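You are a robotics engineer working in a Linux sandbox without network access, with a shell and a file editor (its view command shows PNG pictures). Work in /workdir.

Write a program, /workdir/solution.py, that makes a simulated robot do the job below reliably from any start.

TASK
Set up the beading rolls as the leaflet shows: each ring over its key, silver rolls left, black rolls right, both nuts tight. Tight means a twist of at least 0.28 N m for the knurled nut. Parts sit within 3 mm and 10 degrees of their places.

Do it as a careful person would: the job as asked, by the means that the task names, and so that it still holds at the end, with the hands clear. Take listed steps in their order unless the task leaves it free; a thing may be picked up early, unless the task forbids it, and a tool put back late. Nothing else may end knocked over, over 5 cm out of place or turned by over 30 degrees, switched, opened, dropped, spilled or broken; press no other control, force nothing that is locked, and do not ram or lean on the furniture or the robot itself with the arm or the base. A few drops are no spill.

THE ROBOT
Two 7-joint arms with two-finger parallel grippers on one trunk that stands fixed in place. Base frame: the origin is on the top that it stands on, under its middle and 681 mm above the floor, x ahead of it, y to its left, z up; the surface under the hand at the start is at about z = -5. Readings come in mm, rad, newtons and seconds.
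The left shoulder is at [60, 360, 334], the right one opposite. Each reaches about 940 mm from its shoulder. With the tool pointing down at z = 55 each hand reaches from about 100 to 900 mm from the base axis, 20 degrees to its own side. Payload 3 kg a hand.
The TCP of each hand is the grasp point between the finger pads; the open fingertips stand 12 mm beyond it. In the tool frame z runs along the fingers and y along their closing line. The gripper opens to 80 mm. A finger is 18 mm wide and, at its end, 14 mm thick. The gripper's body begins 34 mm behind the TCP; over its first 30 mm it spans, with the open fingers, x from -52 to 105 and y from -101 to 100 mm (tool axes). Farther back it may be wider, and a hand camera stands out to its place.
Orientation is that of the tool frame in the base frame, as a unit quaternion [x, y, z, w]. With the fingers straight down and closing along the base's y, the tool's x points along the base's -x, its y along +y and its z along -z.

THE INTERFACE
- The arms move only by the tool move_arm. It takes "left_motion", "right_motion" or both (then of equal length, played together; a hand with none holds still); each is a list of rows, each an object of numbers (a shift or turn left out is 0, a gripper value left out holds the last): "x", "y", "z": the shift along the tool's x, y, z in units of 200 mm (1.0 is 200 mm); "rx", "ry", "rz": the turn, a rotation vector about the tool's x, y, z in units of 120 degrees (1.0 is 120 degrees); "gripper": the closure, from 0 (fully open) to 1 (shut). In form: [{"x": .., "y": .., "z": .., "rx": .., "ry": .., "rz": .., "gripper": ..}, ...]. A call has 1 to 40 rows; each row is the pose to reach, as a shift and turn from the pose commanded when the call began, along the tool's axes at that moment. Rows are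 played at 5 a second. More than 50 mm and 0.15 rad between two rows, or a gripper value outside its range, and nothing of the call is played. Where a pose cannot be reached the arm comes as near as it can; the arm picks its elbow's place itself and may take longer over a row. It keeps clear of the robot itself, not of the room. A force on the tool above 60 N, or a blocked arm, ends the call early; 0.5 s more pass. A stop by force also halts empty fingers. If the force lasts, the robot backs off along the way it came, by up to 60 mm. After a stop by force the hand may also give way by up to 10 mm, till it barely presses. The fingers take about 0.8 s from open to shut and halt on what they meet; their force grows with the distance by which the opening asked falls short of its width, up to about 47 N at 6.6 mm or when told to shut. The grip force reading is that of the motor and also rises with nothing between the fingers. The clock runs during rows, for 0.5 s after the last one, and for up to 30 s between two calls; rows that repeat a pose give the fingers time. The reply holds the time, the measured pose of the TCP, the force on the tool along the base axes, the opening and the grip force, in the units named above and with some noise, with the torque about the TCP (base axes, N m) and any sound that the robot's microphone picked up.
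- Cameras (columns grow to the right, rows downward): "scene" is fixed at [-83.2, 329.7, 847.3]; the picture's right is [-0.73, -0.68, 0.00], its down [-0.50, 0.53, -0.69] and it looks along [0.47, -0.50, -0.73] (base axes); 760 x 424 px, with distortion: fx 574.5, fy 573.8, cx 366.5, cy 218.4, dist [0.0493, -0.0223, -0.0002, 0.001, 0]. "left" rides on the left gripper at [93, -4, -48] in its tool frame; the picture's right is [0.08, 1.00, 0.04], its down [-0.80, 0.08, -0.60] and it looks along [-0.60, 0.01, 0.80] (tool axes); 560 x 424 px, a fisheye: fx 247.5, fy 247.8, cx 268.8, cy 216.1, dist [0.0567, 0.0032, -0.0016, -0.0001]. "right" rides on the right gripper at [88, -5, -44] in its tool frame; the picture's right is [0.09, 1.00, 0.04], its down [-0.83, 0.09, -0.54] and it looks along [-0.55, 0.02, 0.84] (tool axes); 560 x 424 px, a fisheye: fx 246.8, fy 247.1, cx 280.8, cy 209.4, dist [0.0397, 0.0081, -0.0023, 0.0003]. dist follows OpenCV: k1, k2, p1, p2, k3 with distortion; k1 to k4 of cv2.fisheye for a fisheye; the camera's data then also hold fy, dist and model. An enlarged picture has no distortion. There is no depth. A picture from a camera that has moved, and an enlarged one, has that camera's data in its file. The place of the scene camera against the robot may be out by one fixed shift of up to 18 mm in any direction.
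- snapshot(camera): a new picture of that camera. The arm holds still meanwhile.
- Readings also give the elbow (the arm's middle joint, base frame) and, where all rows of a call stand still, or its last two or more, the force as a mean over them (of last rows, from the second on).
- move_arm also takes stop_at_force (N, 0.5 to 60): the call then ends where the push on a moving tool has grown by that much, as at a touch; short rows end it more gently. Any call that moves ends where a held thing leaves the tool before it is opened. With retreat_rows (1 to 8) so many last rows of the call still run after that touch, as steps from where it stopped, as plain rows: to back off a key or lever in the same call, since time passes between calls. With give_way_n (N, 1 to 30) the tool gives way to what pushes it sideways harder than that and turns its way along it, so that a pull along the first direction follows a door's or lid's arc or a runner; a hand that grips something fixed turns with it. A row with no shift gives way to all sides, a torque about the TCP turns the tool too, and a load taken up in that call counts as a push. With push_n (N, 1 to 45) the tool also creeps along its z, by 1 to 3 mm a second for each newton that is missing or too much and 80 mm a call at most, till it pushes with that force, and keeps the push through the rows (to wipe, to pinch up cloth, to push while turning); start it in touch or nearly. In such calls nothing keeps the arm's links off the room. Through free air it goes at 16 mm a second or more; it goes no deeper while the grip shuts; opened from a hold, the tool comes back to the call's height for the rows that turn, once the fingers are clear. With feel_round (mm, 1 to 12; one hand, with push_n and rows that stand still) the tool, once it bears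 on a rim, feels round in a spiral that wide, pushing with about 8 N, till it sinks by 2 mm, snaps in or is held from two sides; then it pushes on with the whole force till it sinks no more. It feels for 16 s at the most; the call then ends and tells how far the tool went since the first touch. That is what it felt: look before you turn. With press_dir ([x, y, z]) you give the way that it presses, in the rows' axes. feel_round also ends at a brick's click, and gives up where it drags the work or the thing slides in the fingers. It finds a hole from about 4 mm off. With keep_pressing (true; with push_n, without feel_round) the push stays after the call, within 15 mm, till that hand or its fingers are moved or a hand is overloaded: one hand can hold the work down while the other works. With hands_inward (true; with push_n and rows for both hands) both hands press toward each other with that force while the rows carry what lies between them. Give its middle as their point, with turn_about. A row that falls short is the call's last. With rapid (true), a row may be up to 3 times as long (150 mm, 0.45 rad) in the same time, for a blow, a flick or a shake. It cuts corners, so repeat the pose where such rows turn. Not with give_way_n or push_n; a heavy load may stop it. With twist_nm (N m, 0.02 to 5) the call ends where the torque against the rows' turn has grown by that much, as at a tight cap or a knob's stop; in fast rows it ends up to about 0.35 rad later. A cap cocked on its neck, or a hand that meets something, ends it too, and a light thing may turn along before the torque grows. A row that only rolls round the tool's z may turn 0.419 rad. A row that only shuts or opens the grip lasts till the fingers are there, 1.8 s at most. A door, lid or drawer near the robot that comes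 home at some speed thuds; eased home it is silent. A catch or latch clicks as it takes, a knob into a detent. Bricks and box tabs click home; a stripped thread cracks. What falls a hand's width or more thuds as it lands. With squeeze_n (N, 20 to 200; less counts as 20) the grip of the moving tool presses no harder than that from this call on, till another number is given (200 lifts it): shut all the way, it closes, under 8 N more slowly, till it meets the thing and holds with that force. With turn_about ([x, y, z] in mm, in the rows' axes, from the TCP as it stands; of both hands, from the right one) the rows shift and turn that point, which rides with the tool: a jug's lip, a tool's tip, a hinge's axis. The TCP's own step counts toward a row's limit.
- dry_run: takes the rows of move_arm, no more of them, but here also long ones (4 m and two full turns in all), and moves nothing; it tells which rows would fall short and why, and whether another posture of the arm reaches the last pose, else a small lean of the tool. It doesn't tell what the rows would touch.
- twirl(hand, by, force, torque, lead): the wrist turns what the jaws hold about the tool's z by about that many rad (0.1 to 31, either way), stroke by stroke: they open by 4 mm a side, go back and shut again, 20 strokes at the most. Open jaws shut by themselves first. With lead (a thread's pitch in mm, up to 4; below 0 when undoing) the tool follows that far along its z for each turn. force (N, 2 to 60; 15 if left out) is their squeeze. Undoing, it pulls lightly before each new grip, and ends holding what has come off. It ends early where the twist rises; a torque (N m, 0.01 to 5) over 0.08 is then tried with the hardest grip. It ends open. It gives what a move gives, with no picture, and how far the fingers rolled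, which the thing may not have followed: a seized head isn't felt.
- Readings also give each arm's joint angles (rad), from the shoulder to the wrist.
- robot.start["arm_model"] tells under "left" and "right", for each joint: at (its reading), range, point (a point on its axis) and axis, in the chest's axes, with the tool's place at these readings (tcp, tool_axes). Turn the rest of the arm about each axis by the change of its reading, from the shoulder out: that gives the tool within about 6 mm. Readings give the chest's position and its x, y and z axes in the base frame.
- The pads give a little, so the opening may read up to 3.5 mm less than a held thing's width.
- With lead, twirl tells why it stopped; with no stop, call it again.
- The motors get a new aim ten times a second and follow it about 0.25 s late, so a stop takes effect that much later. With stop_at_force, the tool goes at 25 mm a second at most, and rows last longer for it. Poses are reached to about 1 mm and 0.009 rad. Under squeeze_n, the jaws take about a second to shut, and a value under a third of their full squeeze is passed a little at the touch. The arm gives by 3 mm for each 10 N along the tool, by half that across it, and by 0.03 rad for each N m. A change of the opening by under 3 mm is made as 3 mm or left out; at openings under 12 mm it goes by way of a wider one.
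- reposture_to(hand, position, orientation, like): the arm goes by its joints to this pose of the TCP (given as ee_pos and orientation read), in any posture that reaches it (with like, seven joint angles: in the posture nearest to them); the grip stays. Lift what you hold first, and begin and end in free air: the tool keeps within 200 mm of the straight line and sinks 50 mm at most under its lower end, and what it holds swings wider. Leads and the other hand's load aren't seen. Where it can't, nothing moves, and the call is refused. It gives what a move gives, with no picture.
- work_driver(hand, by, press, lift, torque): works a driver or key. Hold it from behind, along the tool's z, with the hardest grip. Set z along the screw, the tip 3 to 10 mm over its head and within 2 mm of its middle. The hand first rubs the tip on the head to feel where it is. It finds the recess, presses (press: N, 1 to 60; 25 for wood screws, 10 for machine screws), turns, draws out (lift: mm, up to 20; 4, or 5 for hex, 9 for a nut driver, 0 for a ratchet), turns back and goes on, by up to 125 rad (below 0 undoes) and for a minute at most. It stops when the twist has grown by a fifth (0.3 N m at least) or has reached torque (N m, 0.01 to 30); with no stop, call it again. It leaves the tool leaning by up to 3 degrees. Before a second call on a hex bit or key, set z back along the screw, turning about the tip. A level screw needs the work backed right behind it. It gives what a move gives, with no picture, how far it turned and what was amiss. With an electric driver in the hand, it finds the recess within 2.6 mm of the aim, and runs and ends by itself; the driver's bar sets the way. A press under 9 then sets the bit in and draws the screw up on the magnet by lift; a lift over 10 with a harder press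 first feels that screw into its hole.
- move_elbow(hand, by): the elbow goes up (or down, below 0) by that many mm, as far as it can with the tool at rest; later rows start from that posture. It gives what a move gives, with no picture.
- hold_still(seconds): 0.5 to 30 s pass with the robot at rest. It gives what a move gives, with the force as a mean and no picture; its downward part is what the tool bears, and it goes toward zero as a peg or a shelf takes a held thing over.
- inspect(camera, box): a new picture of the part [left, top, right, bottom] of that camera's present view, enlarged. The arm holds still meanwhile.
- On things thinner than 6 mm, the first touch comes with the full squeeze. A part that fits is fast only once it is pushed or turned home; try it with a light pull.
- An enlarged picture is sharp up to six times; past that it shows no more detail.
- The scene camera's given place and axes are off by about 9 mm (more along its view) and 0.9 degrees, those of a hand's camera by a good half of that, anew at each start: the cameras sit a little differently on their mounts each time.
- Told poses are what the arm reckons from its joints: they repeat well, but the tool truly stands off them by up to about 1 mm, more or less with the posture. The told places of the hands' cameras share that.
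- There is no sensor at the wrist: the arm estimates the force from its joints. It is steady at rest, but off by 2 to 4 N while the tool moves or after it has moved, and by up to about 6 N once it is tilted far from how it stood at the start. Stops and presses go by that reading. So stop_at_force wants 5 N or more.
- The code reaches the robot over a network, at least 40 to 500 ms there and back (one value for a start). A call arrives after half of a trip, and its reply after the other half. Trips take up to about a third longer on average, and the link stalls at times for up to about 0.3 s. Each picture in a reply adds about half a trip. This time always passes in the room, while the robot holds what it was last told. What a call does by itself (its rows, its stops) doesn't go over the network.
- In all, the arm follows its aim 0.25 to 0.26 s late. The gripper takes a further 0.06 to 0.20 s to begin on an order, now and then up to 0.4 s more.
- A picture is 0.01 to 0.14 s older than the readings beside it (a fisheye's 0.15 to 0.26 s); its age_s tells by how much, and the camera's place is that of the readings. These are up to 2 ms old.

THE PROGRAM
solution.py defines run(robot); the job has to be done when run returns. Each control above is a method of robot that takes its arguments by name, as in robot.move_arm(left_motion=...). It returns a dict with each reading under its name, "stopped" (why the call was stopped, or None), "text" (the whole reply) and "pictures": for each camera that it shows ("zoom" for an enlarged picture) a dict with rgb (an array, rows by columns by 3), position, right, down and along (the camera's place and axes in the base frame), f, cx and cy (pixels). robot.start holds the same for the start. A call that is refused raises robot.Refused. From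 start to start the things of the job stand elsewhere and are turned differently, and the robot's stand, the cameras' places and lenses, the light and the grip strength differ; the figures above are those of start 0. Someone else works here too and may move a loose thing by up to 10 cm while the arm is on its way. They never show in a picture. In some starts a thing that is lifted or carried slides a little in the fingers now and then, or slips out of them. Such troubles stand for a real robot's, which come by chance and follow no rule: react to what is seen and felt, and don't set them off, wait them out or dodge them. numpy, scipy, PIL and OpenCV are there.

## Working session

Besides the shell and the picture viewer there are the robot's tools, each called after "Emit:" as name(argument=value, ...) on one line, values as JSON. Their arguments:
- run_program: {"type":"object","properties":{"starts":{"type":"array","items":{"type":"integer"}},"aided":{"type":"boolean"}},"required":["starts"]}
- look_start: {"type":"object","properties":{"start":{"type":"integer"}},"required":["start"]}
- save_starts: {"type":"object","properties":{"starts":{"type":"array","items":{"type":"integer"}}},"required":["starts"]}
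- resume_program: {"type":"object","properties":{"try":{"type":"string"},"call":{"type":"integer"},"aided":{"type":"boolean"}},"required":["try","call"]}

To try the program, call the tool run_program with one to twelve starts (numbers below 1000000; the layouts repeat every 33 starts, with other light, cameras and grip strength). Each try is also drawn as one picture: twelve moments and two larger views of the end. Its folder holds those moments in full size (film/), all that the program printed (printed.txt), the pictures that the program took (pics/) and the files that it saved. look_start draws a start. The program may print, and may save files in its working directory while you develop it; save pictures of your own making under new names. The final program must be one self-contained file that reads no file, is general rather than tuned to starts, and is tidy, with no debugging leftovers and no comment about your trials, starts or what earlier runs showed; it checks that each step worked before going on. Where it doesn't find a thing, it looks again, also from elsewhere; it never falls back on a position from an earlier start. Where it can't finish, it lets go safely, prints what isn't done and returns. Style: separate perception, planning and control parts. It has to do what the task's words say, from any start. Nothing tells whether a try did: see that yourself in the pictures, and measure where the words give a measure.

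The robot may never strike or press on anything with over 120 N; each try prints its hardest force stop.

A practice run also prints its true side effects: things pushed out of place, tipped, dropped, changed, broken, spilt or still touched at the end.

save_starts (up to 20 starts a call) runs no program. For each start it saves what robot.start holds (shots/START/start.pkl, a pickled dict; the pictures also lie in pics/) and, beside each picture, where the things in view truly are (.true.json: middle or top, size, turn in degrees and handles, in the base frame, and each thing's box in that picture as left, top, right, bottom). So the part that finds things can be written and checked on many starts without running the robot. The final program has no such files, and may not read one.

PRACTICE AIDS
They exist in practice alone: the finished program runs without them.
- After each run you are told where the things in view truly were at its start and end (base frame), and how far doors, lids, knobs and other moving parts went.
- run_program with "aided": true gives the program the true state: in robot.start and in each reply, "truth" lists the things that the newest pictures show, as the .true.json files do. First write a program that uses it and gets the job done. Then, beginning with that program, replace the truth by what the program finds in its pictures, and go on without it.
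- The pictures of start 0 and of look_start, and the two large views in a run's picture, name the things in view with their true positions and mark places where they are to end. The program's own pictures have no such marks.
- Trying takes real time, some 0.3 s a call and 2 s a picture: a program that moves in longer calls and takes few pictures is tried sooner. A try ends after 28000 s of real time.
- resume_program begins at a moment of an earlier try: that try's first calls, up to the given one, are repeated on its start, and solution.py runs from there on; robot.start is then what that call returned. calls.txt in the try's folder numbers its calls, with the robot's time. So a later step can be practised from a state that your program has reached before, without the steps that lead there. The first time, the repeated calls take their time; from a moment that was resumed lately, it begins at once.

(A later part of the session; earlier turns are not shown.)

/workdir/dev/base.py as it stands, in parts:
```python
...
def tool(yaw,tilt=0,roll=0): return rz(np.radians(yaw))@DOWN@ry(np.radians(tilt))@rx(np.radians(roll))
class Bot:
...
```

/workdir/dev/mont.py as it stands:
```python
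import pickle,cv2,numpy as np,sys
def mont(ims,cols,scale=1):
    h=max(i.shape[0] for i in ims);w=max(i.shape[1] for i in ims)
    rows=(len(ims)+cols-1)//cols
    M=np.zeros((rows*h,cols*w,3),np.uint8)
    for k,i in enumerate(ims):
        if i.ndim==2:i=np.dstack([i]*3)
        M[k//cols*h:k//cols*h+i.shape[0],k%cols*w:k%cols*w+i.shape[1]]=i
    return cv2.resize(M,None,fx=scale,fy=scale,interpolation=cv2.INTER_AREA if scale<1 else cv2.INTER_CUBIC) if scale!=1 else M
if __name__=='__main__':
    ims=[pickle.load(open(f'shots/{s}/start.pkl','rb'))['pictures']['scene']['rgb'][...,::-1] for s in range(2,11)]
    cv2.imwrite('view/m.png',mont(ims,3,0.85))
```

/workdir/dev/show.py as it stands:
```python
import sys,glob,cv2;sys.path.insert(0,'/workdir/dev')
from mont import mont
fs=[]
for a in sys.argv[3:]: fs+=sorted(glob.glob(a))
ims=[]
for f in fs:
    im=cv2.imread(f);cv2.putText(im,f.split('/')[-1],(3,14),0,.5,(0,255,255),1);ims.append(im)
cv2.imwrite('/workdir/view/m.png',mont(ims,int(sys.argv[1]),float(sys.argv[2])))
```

Emit:
run_program(starts=[2])

```text
start 2: the program ran to its end; ended at 35 s after 20 calls; force stops 0; side effects: none; picture: runs/007_start2/film.png
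truly, at the start (base frame, mm): long spacer middle [412.0, -183.0, 11.0], turned -89.0 degrees; triple ridged roll middle [367.0, -249.0, 11.0], turned -152.0 degrees; short spacer middle [266.0, -300.0, 7.0], turned -80.0 degrees; twin ridged roll middle [417.0, 69.0, 13.0], turned -130.0 degrees; brass bush middle [301.0, 128.0, 7.0], turned 128.0 degrees; long spacer middle [467.0, 209.0, 11.0], turned 119.0 degrees; triple grooved roll middle [478.0, 141.0, 11.0], turned 113.0 degrees; short spacer middle [129.0, -68.0, 7.0], turned -30.0 degrees; twin grooved roll middle [178.0, -193.0, 13.0], turned -50.0 degrees; brass bush middle [235.0, -517.0, 7.0], turned -130.0 degrees; steady bridge middle [413.0, -463.0, 7.0], turned -144.0 degrees; rim guide middle [308.0, 207.0, 13.0], turned -65.0 degrees; knurled nut middle [244.0, -441.0, 8.0], turned -149.0 degrees; knurled nut middle [422.0, -327.0, 8.0], turned 41.0 degrees; leaflet middle [575.0, -119.0, 119.0], turned -89.0 degrees; deionised water jug middle [603.0, -548.0, 127.0], turned 121.0 degrees
truly, at the end (base frame, mm): long spacer middle [412.0, -183.0, 11.0], turned -89.0 degrees; triple ridged roll middle [367.0, -249.0, 11.0], turned -152.0 degrees; short spacer middle [266.0, -300.0, 7.0], turned -80.0 degrees; twin ridged roll middle [417.0, 69.0, 13.0], turned -130.0 degrees; brass bush middle [301.0, 128.0, 7.0], turned 128.0 degrees; long spacer middle [467.0, 209.0, 11.0], turned 119.0 degrees; triple grooved roll middle [478.0, 141.0, 11.0], turned 113.0 degrees; short spacer middle [129.0, -68.0, 7.0], turned -30.0 degrees; twin grooved roll middle [178.0, -193.0, 13.0], turned -50.0 degrees; brass bush middle [235.0, -517.0, 7.0], turned -130.0 degrees; steady bridge middle [413.0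, -463.0, 7.0], turned -144.0 degrees; rim guide middle [308.0, 207.0, 13.0], turned -65.0 degrees; knurled nut middle [244.0, -441.0, 8.0], turned -149.0 degrees; knurled nut middle [422.0, -327.0, 8.0], turned 41.0 degrees; deionised water jug middle [603.0, -548.0, 127.0], turned 121.0 degrees; cup lid middle [217.0, 319.0, 12.0], turned 51.0 degrees
0.3 -0.2  0. ] [-0.002 -0.001 -0.005] t 14.2 [400.3, 29.8, 376.7] q [-0.044, -0.351, 0.738, 2.227, 0.251, 1.189, 1.26] F [1.3, 0.4, -0.2] w 79.9 None []
zoom 268.26259526882365 218.4697134211257 57.60540118868444 {'position': array([ 398. , -238.6,  376.4]), 'right': array([-0.9994, -0.0013, -0.0354]), 'down': array([-0.0353, -0.0153,  0.9993]), 'along': array([-0.0018,  0.9999,  0.0152]), 'f': 1202.0, 'cx': 298.3, 'cy': 206.8, 'age_s': 0.222} (560, 560, 3)
go [400 400 380] 1.0s err [-0.7 -0.1 -0.3] [ 0.002  0.002 -0.004] t 17.0 [399.3, 399.9, 379.7] q [-0.091, -0.686, -0.021, 2.581, -0.016, 1.25, -0.105] F [0.5, 0.6, -1.0] w 79.9 None []
go [ 290 -230  260] 0.9s err [-0.5 -0.3 -0.5] [0.001 0.004 0.   ] t 19.0 [289.5, -230.3, 259.5] q [0.297, -0.915, 0.25, 3.007, 0.23, 1.045, -1.237] F [2.4, -0.2, 2.1] w 79.9 None []
zoom 269.19367638928816 191.57743170262776 109.03194653263378 {'position': array([ 288.4, -317.3,  307.4]), 'right': array([-0.9994, -0.0295, -0.0193]), 'down': array([-0.0352,  0.8091,  0.5866]), 'along': array([-0.0016,  0.587 , -0.8096]), 'f': 577.2, 'cx': 286.3, 'cy': 315.1, 'age_s': 0.245} (560, 560, 3)
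go [ 250 -150  230] 1.1s err [-0.8  0.1  0. ] [ 0.     0.002 -0.002] t 22.1 [249.2, -149.9, 230.0] q [0.169, -0.937, 0.784, 2.967, 0.709, 1.068, 0.311] F [-0.3, -0.4, 2.9] w 79.9 None []
zoom 259.9046296775872 183.00821147052793 116.45665317673955 {'position': array([ 162.5, -148.8,  277.9]), 'right': array([-0.0298,  0.9993, -0.0214]), 'down': array([0.8093, 0.0367, 0.5864]), 'along': array([ 5.868e-01,  1.000e-04, -8.097e-01]), 'f': 521.1, 'cx': 312.3, 'cy': 336.8, 'age_s': 0.235} (560, 560, 3)
go [ 300 -150  300] 1.7s err [-0.6 -0.3 -0.5] [0.003 0.002 0.003] t 27.0 [299.4, -150.3, 299.5] q [0.634, -0.473, -0.131, 2.62, 0.344, 1.354, -2.407] F [0.7, -0.4, 0.7] w 79.9 None []
zoom 249.15981487121618 199.11402575486727 108.51722530305508 {'position': array([ 391.9, -185.2,  297.4]), 'right': array([-0.3239, -0.9453, -0.0386]), 'down': array([-0.3972,  0.0988,  0.9125]), 'along': array([-0.8587,  0.3108, -0.4075]), 'f': 572.7, 'cx': 344.7, 'cy': 293.8, 'age_s': 0.232} (560, 560, 3)
go [ 400 -400  380] 1.7s err [-0.3 -0.1  0. ] [ 0.006 -0.004 -0.002] t 31.9 [399.7, -400.1, 380.0] q [-0.349, -0.702, 0.192, 2.58, 0.136, 1.255, -0.241] F [0.5, 0.0, 1.5] w 79.9 None []
go [200 100 330] 1.3s err [-0.1 -0.2  0.1] [ 0.002  0.003 -0.004] t 35.1 [199.9, 99.8, 330.1] q [0.867, -0.99, 0.112, 2.92, 0.328, 1.051, -0.953] F [0.0, 1.9, 0.0] w 79.9 None []
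```

```bash
cd /workdir; python3 dev/show.py 3 1 'runs/007_start2/pics/00[1-9]*.png' 'runs/007_start2/pics/0[1-9]*.png'
```

```text
(no output)
```

View /workdir/view/m.png

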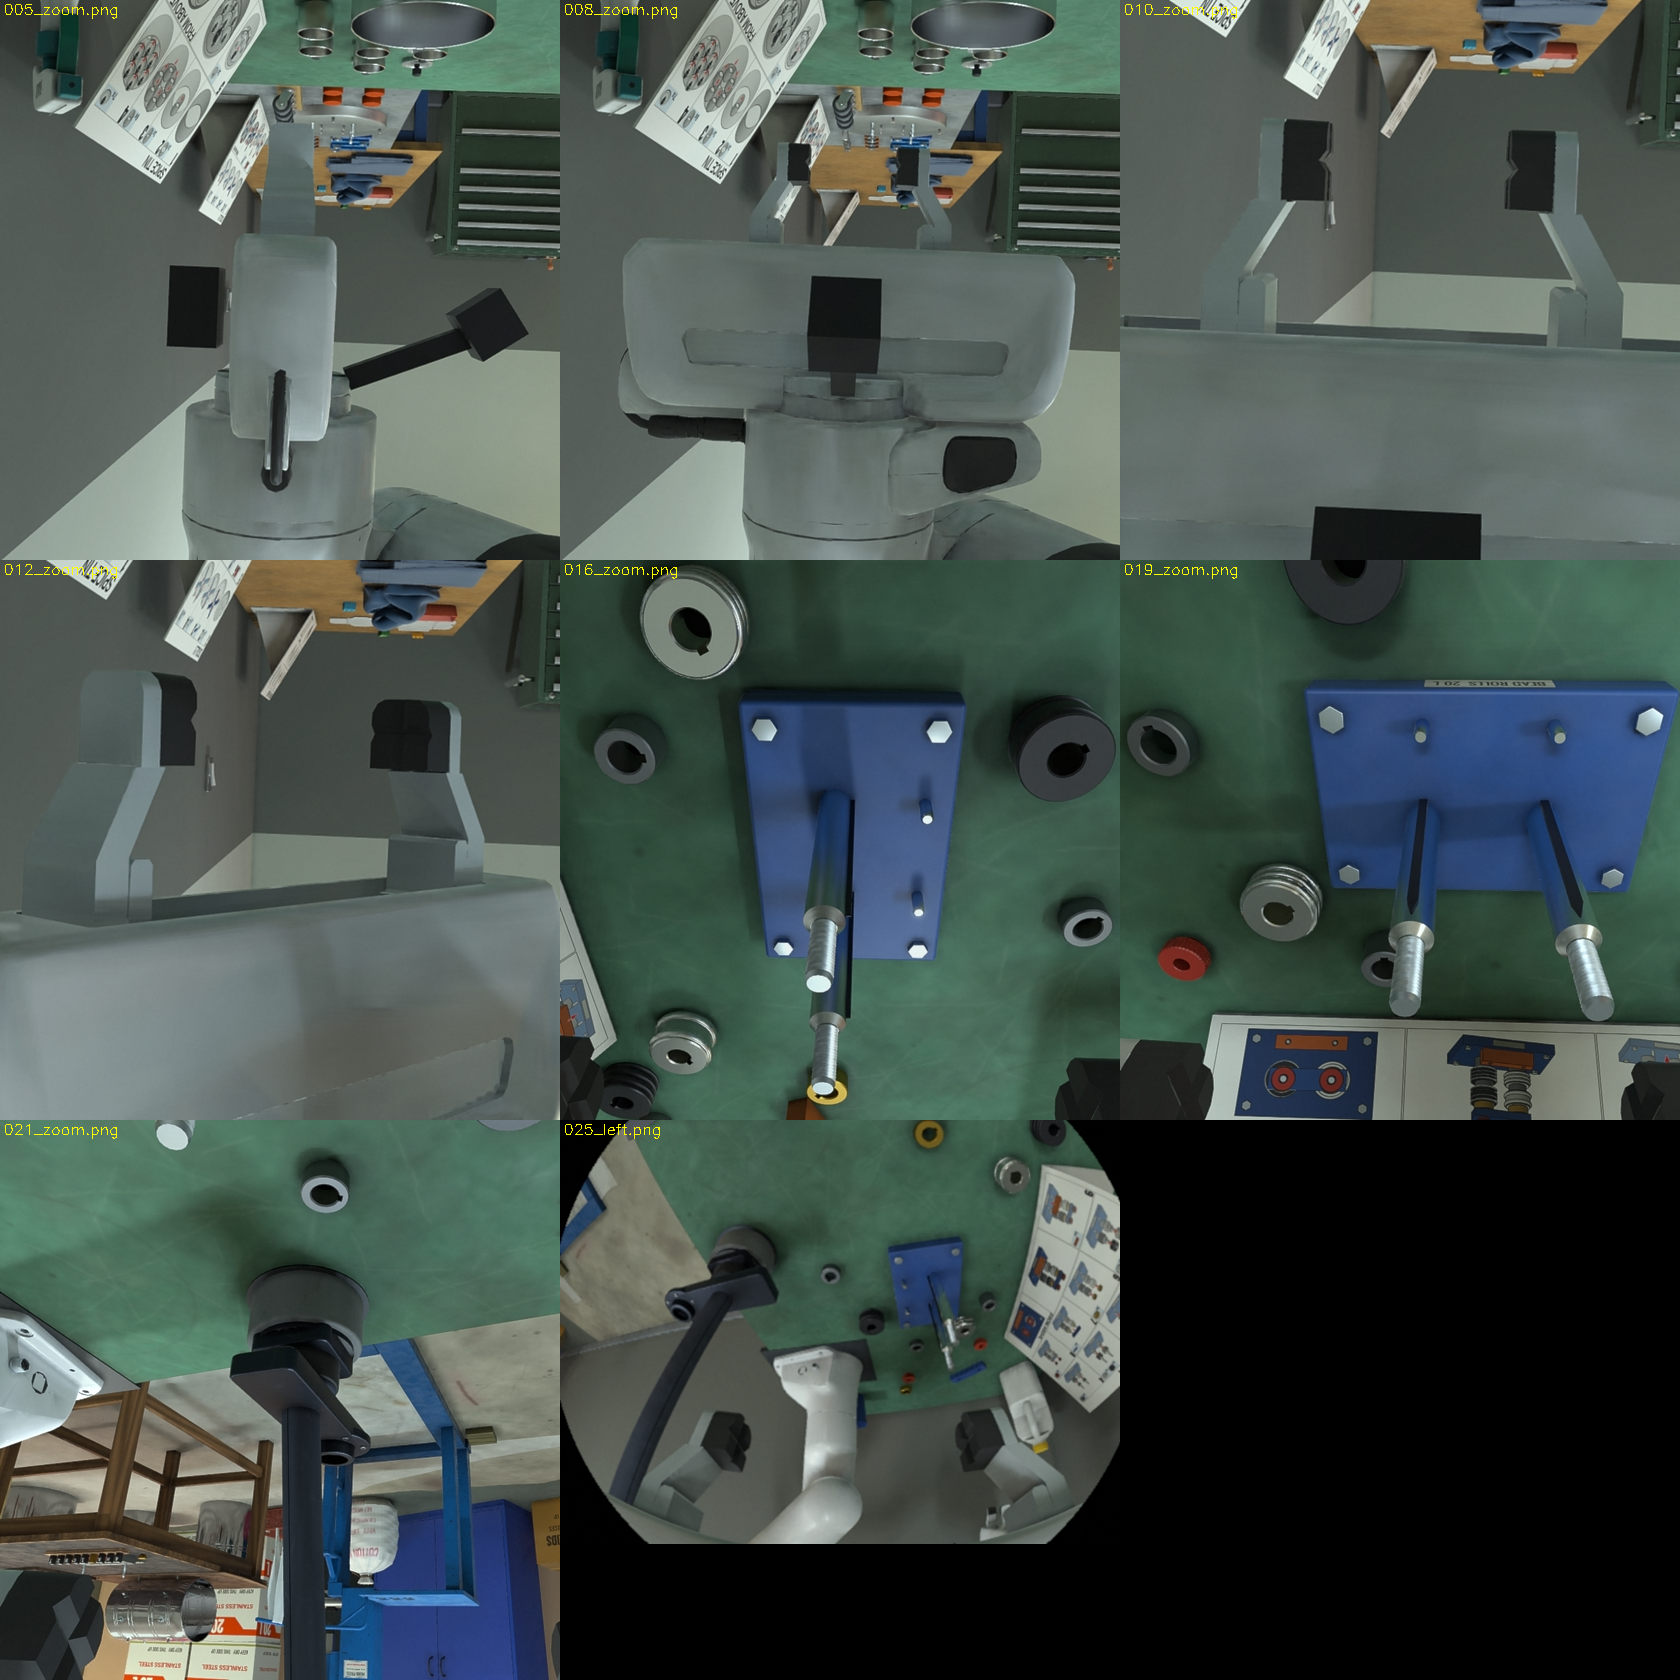

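```bash
cd /workdir; cat > dev/kin0.py <<'E'
import sys;sys.path.insert(0,'/workdir/dev')
from base import *
d=pickle.load(open('/workdir/shots/2/start.pkl','rb'))
def fk(h,q):
    m=d['arm_model'][h];R=np.eye(3);t=np.array([0,0,334.]);A=[];P=[]
    for i in range(7):
        a=np.array(m['axis'][i]);a/=np.linalg.norm(a);p=np.array(m['point'][i])
        A.append(R@a);P.append(R@p+t)
        r=Rot.from_rotvec(a*(q[i]-m['at'][i])).as_matrix()
        t=R@(p-r@p)+t;R=R@r
    x=R@m['tcp']+t
    A=np.array(A);P=np.array(P)
    return x,R@np.array(m['tool_axes']).T,np.vstack([np.cross(A,x-P).T/1000,A.T])
def follow(h,q,p,R,n=60):
    q=np.array(q);x0,R0,_=fk(h,q);v=Rot.from_matrix(R0.T@R).as_rotvec()
    for k in range(1,n+1):
        xt=x0+(np.array(p)-x0)*k/n;Rt=R0@Rot.from_rotvec(v*k/n).as_matrix()
        for _ in range(2):
            x,Rr,J=fk(h,q);e=np.r_[(xt-x)/1000,Rot.from_matrix(Rt@Rr.T).as_rotvec()]
            q=q+np.linalg.pinv(J)@e
    return q
np.set_printoptions(precision=3,suppress=True,linewidth=150)
S=[('right',[-0.452,-0.546,-0.002,2.616,-0.002,1.073,-0.456],None,None),
('right',[0.337,-0.855,-0.225,2.866,0.398,1.061,-1.58],[350,-250,330],tool(90,-30)),
('right',[-0.103,-0.552,0.606,2.525,0.339,1.108,0.276],[400,-150,330],tool(0)),
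('right',[0.593,-1.077,0.557,2.812,0.494,1.365,-0.279],[150,-100,330],tool(60)),
('right',[-0.213,-0.595,0.7,2.522,0.415,1.127,0.215],None,None),
('right',[-0.403,-0.677,0.26,2.691,0.188,1.117,-0.278],[400,-400,330],tool(0)),
('left',[0.616,-0.497,0.106,2.545,0.058,1.091,0.682],None,None),
('left',[0.202,-0.557,0.482,2.536,0.272,1.127,2.075],[350,100,340],tool(90)),
('left',[0.777,-0.496,-0.042,2.546,-0.021,1.089,-0.827],[350,100,340],tool(-89)),
('left',[0.108,-0.672,-0.206,2.663,-0.14,1.145,0.01],[400,400,340],tool(0)),]
for h,q,p,R in S:
    if p: print(follow(h,prev,p,R)-q, fk(h,q)[0]-p)
    prev=q
for h in('left','right'):
    x,R,J=fk(h,np.zeros(7));print(x,R,J[3:],sep='\n')
E
python3 dev/kin0.py; grep -h "^zoom" runs/007_start2/printed.txt | sed 's/{.*.f.:/ f/' 
```

```text
[-0.007 -0.002  0.003  0.001  0.004 -0.003 -0.003] [-0.741  0.931 -0.648]
[ 0.004  0.005 -0.005 -0.001 -0.004 -0.002 -0.   ] [-0.686  0.356  0.382]
[ 0.003  0.003 -0.004  0.001 -0.003 -0.006  0.002] [-0.913 -0.321  0.013]
[-0.014  0.001  0.017 -0.008  0.003  0.006 -0.004] [-1.427 -0.606 -1.876]
[ 0.118  0.025 -0.105  0.005 -0.062 -0.017  0.05 ] [ 0.173  0.307 -0.207]
[ 0.016  0.001 -0.016 -0.001 -0.01   0.002  0.03 ] [-0.314 -0.375  0.468]
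[-0.001 -0.002  0.002  0.001  0.001 -0.    -0.005] [ 0.283  0.579 -0.054]
[ -28.019  359.964 1241.004]
[[ 1.  0. -0.]
 [-0.  1. -0.]
 [ 0.  0.  1.]]
[[ 0. -0. -0.  0.  0.  0.  0.]
 [ 0.  1. -0.  1.  0.  1.  0.]
 [-1.  0. -1.  0. -1.  0. -1.]]
[ -27.936 -360.013 1240.962]
[[ 1. -0.  0.]
 [ 0.  1. -0.]
 [-0.  0.  1.]]
[[ 0. -0. -0. -0.  0. -0.  0.]
 [ 0.  1. -0.  1. -0.  1. -0.]
 [ 1.  0.  1.  0.  1.  0.  1.]]
zoom 269.3458228423014 199.19115339605804 84.12820618045781  f 798.6, 'cx': 287.7, 'cy': 295.2, 'age_s': 0.233} (560, 560, 3)
zoom 269.3461194802326 199.19112361714463 84.10538764522553  f 798.6, 'cx': 287.7, 'cy': 295.2, 'age_s': 0.227} (560, 560, 3)
zoom 268.2081601473893 218.771476359224 57.57262292602922  f 1205.6, 'cx': 298.4, 'cy': 204.0, 'age_s': 0.242} (560, 560, 3)
zoom 268.26259526882365 218.4697134211257 57.60540118868444  f 1202.0, 'cx': 298.3, 'cy': 206.8, 'age_s': 0.222} (560, 560, 3)
zoom 269.19367638928816 191.57743170262776 109.03194653263378  f 577.2, 'cx': 286.3, 'cy': 315.1, 'age_s': 0.245} (560, 560, 3)
zoom 259.9046296775872 183.00821147052793 116.45665317673955  f 521.1, 'cx': 312.3, 'cy': 336.8, 'age_s': 0.235} (560, 560, 3)
zoom 249.15981487121618 199.11402575486727 108.51722530305508  f 572.7, 'cx': 344.7, 'cy': 293.8, 'age_s': 0.232} (560, 560, 3)
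```

```bash
cd /workdir; mkdir -p src; cat > src/00_head.py <<'E'
"""Sets up the beading roll set: keyed rings, bridge, nuts and rim guide, in the leaflet's order.

The file has five parts: geometry, perception, planning, control and the job itself.
Lengths are in mm, angles in rad and places in the base frame unless a name says otherwise.
"""
import itertools
import re
from dataclasses import dataclass, field, replace

import cv2
import numpy as np
from scipy import ndimage
from scipy.optimize import least_squares
from scipy.spatial.transform import Rotation

HANDS = ("left", "right")
DEG = np.pi / 180
UP = np.array([0.0, 0.0, 1.0])


class Trouble(Exception):
    """A step did not work; the message says which and how."""


E
cat > src/10_geometry.py <<'E'
# ======================================================================================
# Geometry
# ======================================================================================

def unit(v):
    v = np.asarray(v, float)
    return v / np.maximum(np.linalg.norm(v, axis=-1, keepdims=True), 1e-12)


def wrap(angle, period=2 * np.pi):
    return (angle + period / 2) % period - period / 2


def rot_y(angle):
    c, s = np.cos(angle), np.sin(angle)
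    m = np.zeros(np.shape(angle) + (3, 3))
    m[..., 0, 0], m[..., 0, 2], m[..., 2, 0], m[..., 2, 2], m[..., 1, 1] = c, s, -s, c, 1
    return m


def rot_z(angle):
    c, s = np.cos(angle), np.sin(angle)
    m = np.zeros(np.shape(angle) + (3, 3))
    m[..., 0, 0], m[..., 0, 1], m[..., 1, 0], m[..., 1, 1], m[..., 2, 2] = c, -s, s, c, 1
    return m


def from_rotvec(v):
    return Rotation.from_rotvec(v).as_matrix()


def to_rotvec(m):
    return Rotation.from_matrix(m).as_rotvec()


def tool_axes(yaw, pitch=0.0):
    """Fingers down, camera facing along `yaw`; a positive pitch swings the camera over the fingers."""
    return rot_z(yaw) @ rot_y(np.pi + pitch)


class Pose:
    """A frame: its origin p and its axes, the columns of R."""

    def __init__(self, p=(0, 0, 0), R=None):
        self.p = np.array(p, float)
        self.R = np.eye(3) if R is None else np.array(R, float)

    def __matmul__(self, other):
        return Pose(self.p + self.R @ other.p, self.R @ other.R)

    def inverse(self):
        return Pose(-self.R.T @ self.p, self.R.T)

    def apply(self, points):
        return np.asarray(points, float) @ self.R.T + self.p

    def local(self, points):
        return (np.asarray(points, float) - self.p) @ self.R

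    def shifted(self, by):
        return Pose(self.p + by, self.R)

    def raised(self, by):
        return Pose(self.p + by * UP, self.R)

    def toward(self, other, share):
        turn = from_rotvec(share * to_rotvec(self.R.T @ other.R))
        return Pose(self.p + share * (other.p - self.p), self.R @ turn)

    def gap(self, other):
        """The distance and the angle to another pose."""
        return np.linalg.norm(other.p - self.p), np.linalg.norm(to_rotvec(self.R.T @ other.R))

    @property
    def yaw(self):
        return np.arctan2(self.R[1, 0], self.R[0, 0])

    @property
    def tilt(self):
        return np.arccos(np.clip(self.R[2, 2], -1, 1))


def circle(radius, z, angles):
    return np.stack([radius * np.cos(angles), radius * np.sin(angles), np.full(len(angles), float(z))], -1)


def segment(a, b, count, trim=0.0):
    return np.array(a, float) + np.linspace(trim, 1 - trim, count)[:, None] * np.subtract(b, a)


class Arm:
    """Kinematics of one arm. Its joints turn about z, y, z, y, z, y, z; postures may come in batches."""

    UPPER = np.array([82.5, 0.0, 316.0])
    FORE = np.array([-82.5, 0.0, 384.0])
    WRIST = np.array([-88.0, 0.0, 207.0])

    def __init__(self, model, chest):
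        self.shoulder = np.array(model["point"][0]) + [0, 0, chest[2]]
        side = np.sign(model["axis"][0][2])
        self.sense = np.array([side, 1, side, 1, side, 1, side])
        self.low, self.high = np.array(model["range"]).T

    def chain(self, q):
        """The axes of the seven links, and the places of the elbow, the wrist and the TCP."""
        q = np.asarray(q, float) * self.sense
        axes = [rot_z(q[..., 0])]
        for i in range(1, 7):
            axes.append(axes[-1] @ (rot_y if i % 2 else rot_z)(q[..., i]))
        elbow = self.shoulder + axes[2] @ self.UPPER
        wrist = elbow + axes[3] @ self.FORE
        return axes, elbow, wrist, wrist + axes[5] @ self.WRIST

    def pose(self, q):
        axes, _, _, tcp = self.chain(q)
        return Pose(tcp, axes[6])

    def slack(self, q):
        """How far the joint that is nearest to an end of its range is from it."""
        return np.minimum(q - self.low, self.high - q).min(-1)

    def postures(self, p, R, samples=72):
        """Postures that reach the poses (p, R), each with the index of the pose that it reaches."""
        last = np.linspace(self.low[6], self.high[6], samples) * self.sense[6]
        hand = R[:, None] @ rot_z(-last)
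        span = p[:, None] - hand @ self.WRIST - self.shoulder
        upper, fore = np.linalg.norm(self.UPPER), np.linalg.norm(self.FORE)
        cos_bend = ((span ** 2).sum(-1) - upper ** 2 - fore ** 2) / (2 * upper * fore)
        straight = np.arctan2(self.UPPER[0], self.UPPER[2]) - np.arctan2(self.FORE[0], self.FORE[2])
        bend = straight + np.arccos(np.clip(cos_bend, -1, 1))
        in_fore = rot_y(-bend) @ self.UPPER + self.FORE
        in_hand = np.einsum("nkij,nki->nkj", hand, span)
        sin_roll = -in_hand[..., 1] / in_fore[..., 0]
        index, k = np.nonzero((np.abs(cos_bend) < 0.985) & (np.abs(sin_roll) < 1))
        hand, bend, in_fore, in_hand = hand[index, k], bend[index, k], in_fore[index, k], in_hand[index, k]
        first_roll = np.arcsin(sin_roll[index, k])
        found = []
        for roll in (first_roll, wrap(np.pi - first_roll)):
            flex = np.arctan2(in_fore[:, 0] * np.cos(roll), in_fore[:, 2]) - np.arctan2(in_hand[:, 0], in_hand[:, 2])
            flex = wrap(flex - 1.3) + 1.3
            m = hand @ rot_y(-flex) @ rot_z(-roll) @ rot_y(-bend)
            for s in (1, -1):
                found.append(np.stack([np.arctan2(s * m[:, 1, 2], s * m[:, 0, 2]),
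                                       s * np.arccos(np.clip(m[:, 2, 2], -1, 1)),
                                       np.arctan2(s * m[:, 2, 1], -s * m[:, 2, 0]),
                                       bend, roll, flex, last[k]], -1) * self.sense)
        q, index = np.concatenate(found), np.tile(index, 4)
        inside = self.slack(q) > 0.03
        return q[inside], index[inside]

    def follow(self, q, p, R, rounds=3):
        """The postures in which short straight moves from q to the poses (p, R) end."""
        for _ in range(rounds):
            axes, elbow, wrist, tcp = self.chain(q)
            pivots = [self.shoulder] * 3 + [elbow, wrist, wrist, tcp]
            spin = np.stack([axes[i][..., 1 if i % 2 else 2] for i in range(7)], -2)
            lever = np.stack([tcp - pivot for pivot in pivots], -2) / 1000
            rates = np.concatenate([np.cross(spin, lever), spin], -1)
            error = np.concatenate([(p - tcp) / 1000, to_rotvec(R @ np.swapaxes(axes[6], -1, -2))], -1)
            normal = np.swapaxes(rates, -1, -2) @ rates + 1e-5 * np.eye(6)
            q = q + (rates @ np.linalg.solve(normal, error[..., None]))[..., 0]
        return q

    def strain(self, q):
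        """A cost that is low for a plain elbow-up posture with all joints well inside their ranges."""
        room = np.maximum(np.minimum(q - self.low, self.high - q), 0)
        twist = 0.35 * q[..., 2] ** 2 + 0.25 * q[..., 4] ** 2 + 0.1 * q[..., 0] ** 2
        return twist + 3 * np.exp(-room / 0.12).sum(-1)


E
cat src/00_head.py src/10_geometry.py dev/base.py > solution.py; cat >> solution.py <<'E'
def run(robot):
    b=Bot(robot)
    A=Arm(robot.start['arm_model']['right'],robot.start['chest position'])
    def rep(p,R):
        q,_=A.postures(np.array([p],float),R[None]);q=q[np.argmin(A.strain(q))]
        t=time.time();q0=np.array(b.last['right_joint angles']);t0=b.last['t']
        try:
            b.last=robot.reposture_to(hand='right',position=list(map(float,p)),orientation=Rot.from_matrix(R).as_quat().tolist(),like=q.tolist())
        except robot.Refused as e: print('refused',p,e);return
        print(q.round(3).tolist(),'dq',(b.last['right_joint angles']-q).round(3),'dp',(b.pose('right')[0]-p).round(1),'max %.2f dt %.1f real %.1f'%(abs(q-q0).max(),b.last['t']-t0,time.time()-t),b.last['stopped'])
    rep([330,100,280],tool_axes(2.5))
    rep([301,128,60],tool_axes(2.5))
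    rep([301,128,25],tool_axes(2.5))
    rep([301,128,220],tool_axes(2.5))
    rep([300,-120,200],tool_axes(0))
    rep([300,-100,200],tool_axes(0))
    rep([330,50,100],tool_axes(0))
    rep([350,-380,100],tool_axes(0))
E
cat > /tmp/t.py <<'E'
exec(open('/workdir/solution.py').read())
d=pickle.load(open('/workdir/shots/2/start.pkl','rb'))
for h in HANDS:
    A=Arm(d['arm_model'][h],d['chest position']);print(A.pose(d[h+'_joint angles']).p,d[h+'_ee_pos'])
    R=tool_axes(.5,.3);print(abs(R-tool(np.degrees(.5),np.degrees(.3))).max())
    q,i=A.postures(np.array([[400.,-100,50]]),R[None]);ax,_,_,t=A.chain(q);print(len(q),abs(t-[400,-100,50]).max(),abs(ax[6]-R).max())
    print(A.follow(q[:2],np.array([400.,-100,80]),R)-q[:2])
E
python3 /tmp/t.py
```

```text
[555.36896684 -71.5513091  338.24144841] [555.2, -71.1, 338.3]
3.3306690738754696e-16
28 3.410605131648481e-13 4.996003610813204e-16
[[-0.20578957 -0.09819293  0.33018469  0.03970213  0.36320086 -0.02203016
  -0.15462065]
 [-0.18868765 -0.10018447  0.25742813  0.03291646  0.42791957 -0.02291033
  -0.27458305]]
[ 393.1358382  -522.75438589  329.11483995] [392.9, -523.1, 328.6]
3.3306690738754696e-16
34 2.2737367544323206e-13 5.551115123125783e-16
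[[ 0.03572814 -0.02983858 -0.07259954  0.01538446 -0.05729184  0.03557912
   0.01241019]
 [ 0.05467342 -0.04191388 -0.082958    0.01768594 -0.06169523  0.03569311
   0.02476443]]
```

Emit:
run_program(starts=[2], aided=true)

```text
start 2: the program ran to its end; ended at 12 s after 8 calls; force stops 0; side effects: none; picture: runs/008_start2/film.png
truly, at the start (base frame, mm): long spacer middle [412.0, -183.0, 11.0], turned -89.0 degrees; triple ridged roll middle [367.0, -249.0, 11.0], turned -152.0 degrees; short spacer middle [266.0, -300.0, 7.0], turned -80.0 degrees; twin ridged roll middle [417.0, 69.0, 13.0], turned -130.0 degrees; brass bush middle [301.0, 128.0, 7.0], turned 128.0 degrees; long spacer middle [467.0, 209.0, 11.0], turned 119.0 degrees; triple grooved roll middle [478.0, 141.0, 11.0], turned 113.0 degrees; short spacer middle [129.0, -68.0, 7.0], turned -30.0 degrees; twin grooved roll middle [178.0, -193.0, 13.0], turned -50.0 degrees; brass bush middle [235.0, -517.0, 7.0], turned -130.0 degrees; steady bridge middle [413.0, -463.0, 7.0], turned -144.0 degrees; rim guide middle [308.0, 207.0, 13.0], turned -65.0 degrees; knurled nut middle [244.0, -441.0, 8.0], turned -149.0 degrees; knurled nut middle [422.0, -327.0, 8.0], turned 41.0 degrees; leaflet middle [575.0, -119.0, 119.0], turned -89.0 degrees; deionised water jug middle [603.0, -548.0, 127.0], turned 121.0 degrees
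truly, at the end (base frame, mm): long spacer middle [412.0, -183.0, 11.0], turned -89.0 degrees; triple ridged roll middle [367.0, -249.0, 11.0], turned -152.0 degrees; short spacer middle [266.0, -300.0, 7.0], turned -80.0 degrees; twin ridged roll middle [417.0, 69.0, 13.0], turned -130.0 degrees; brass bush middle [301.0, 128.0, 7.0], turned 128.0 degrees; long spacer middle [467.0, 209.0, 11.0], turned 119.0 degrees; triple grooved roll middle [478.0, 141.0, 11.0], turned 113.0 degrees; short spacer middle [129.0, -68.0, 7.0], turned -30.0 degrees; twin grooved roll middle [178.0, -193.0, 13.0], turned -50.0 degrees; brass bush middle [235.0, -517.0, 7.0], turned -130.0 degrees; steady bridge middle [413.0, -463.0, 7.0], turned -144.0 degrees; rim guide middle [310.0, 207.0, 13.0], turned -65.0 degrees; knurled nut middle [244.0, -441.0, 8.0], turned -149.0 degrees; knurled nut middle [422.0, -327.0, 8.0], turned 41.0 degrees; leaflet middle [575.0, -119.0, 119.0], turned -89.0 degrees; cup lid middle [415.0, 307.0, 12.0], turned 145.0 degrees
refused [330, 100, 280] it found no way there; nothing moved
[0.876, 0.483, 0.215, 2.222, -0.227, 0.456, -1.229] dq [-0.024  0.002  0.022  0.002 -0.021  0.     0.013] dp [-0.2 -0.4 -0.3] max 1.33 dt 3.1 real 1.1 None
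[0.929, 0.568, 0.158, 2.199, -0.225, 0.39, -1.229] dq [-0.021 -0.023  0.018  0.014 -0.03  -0.03   0.023] dp [ 2.1  6.  12.3] max 0.08 dt 1.0 real 0.5 None
[1.129, 0.134, -0.017, 2.211, 0.003, 0.797, -1.39] dq [-0.05  -0.003  0.052  0.004 -0.012 -0.005  0.013] dp [-0.6 -0.3 -0.4] max 0.44 dt 1.5 real 0.7 None
[0.49, -0.435, 0.34, 2.881, 0.224, 0.685, 0.626] dq [ 0.004  0.002 -0.007 -0.001 -0.008  0.001  0.009] dp [ 0.3 -0.3 -0.1] max 2.00 dt 3.5 real 1.4 None
[0.573, -0.377, 0.282, 2.84, 0.166, 0.672, 0.706] dq [-0.009  0.002  0.011 -0.004  0.     0.005  0.003] dp [ 0.5 -0.1  0. ] max 0.08 dt 0.9 real 0.3 None
[0.693, 0.276, 0.274, 2.426, -0.169, 0.454, 1.109] dq [-0.019  0.005  0.017 -0.003 -0.016  0.009  0.008] dp [ 0.   0.2 -0.8] max 0.65 dt 1.8 real 0.6 None
refused [350, -380, 100] it found no way there; nothing moved
```

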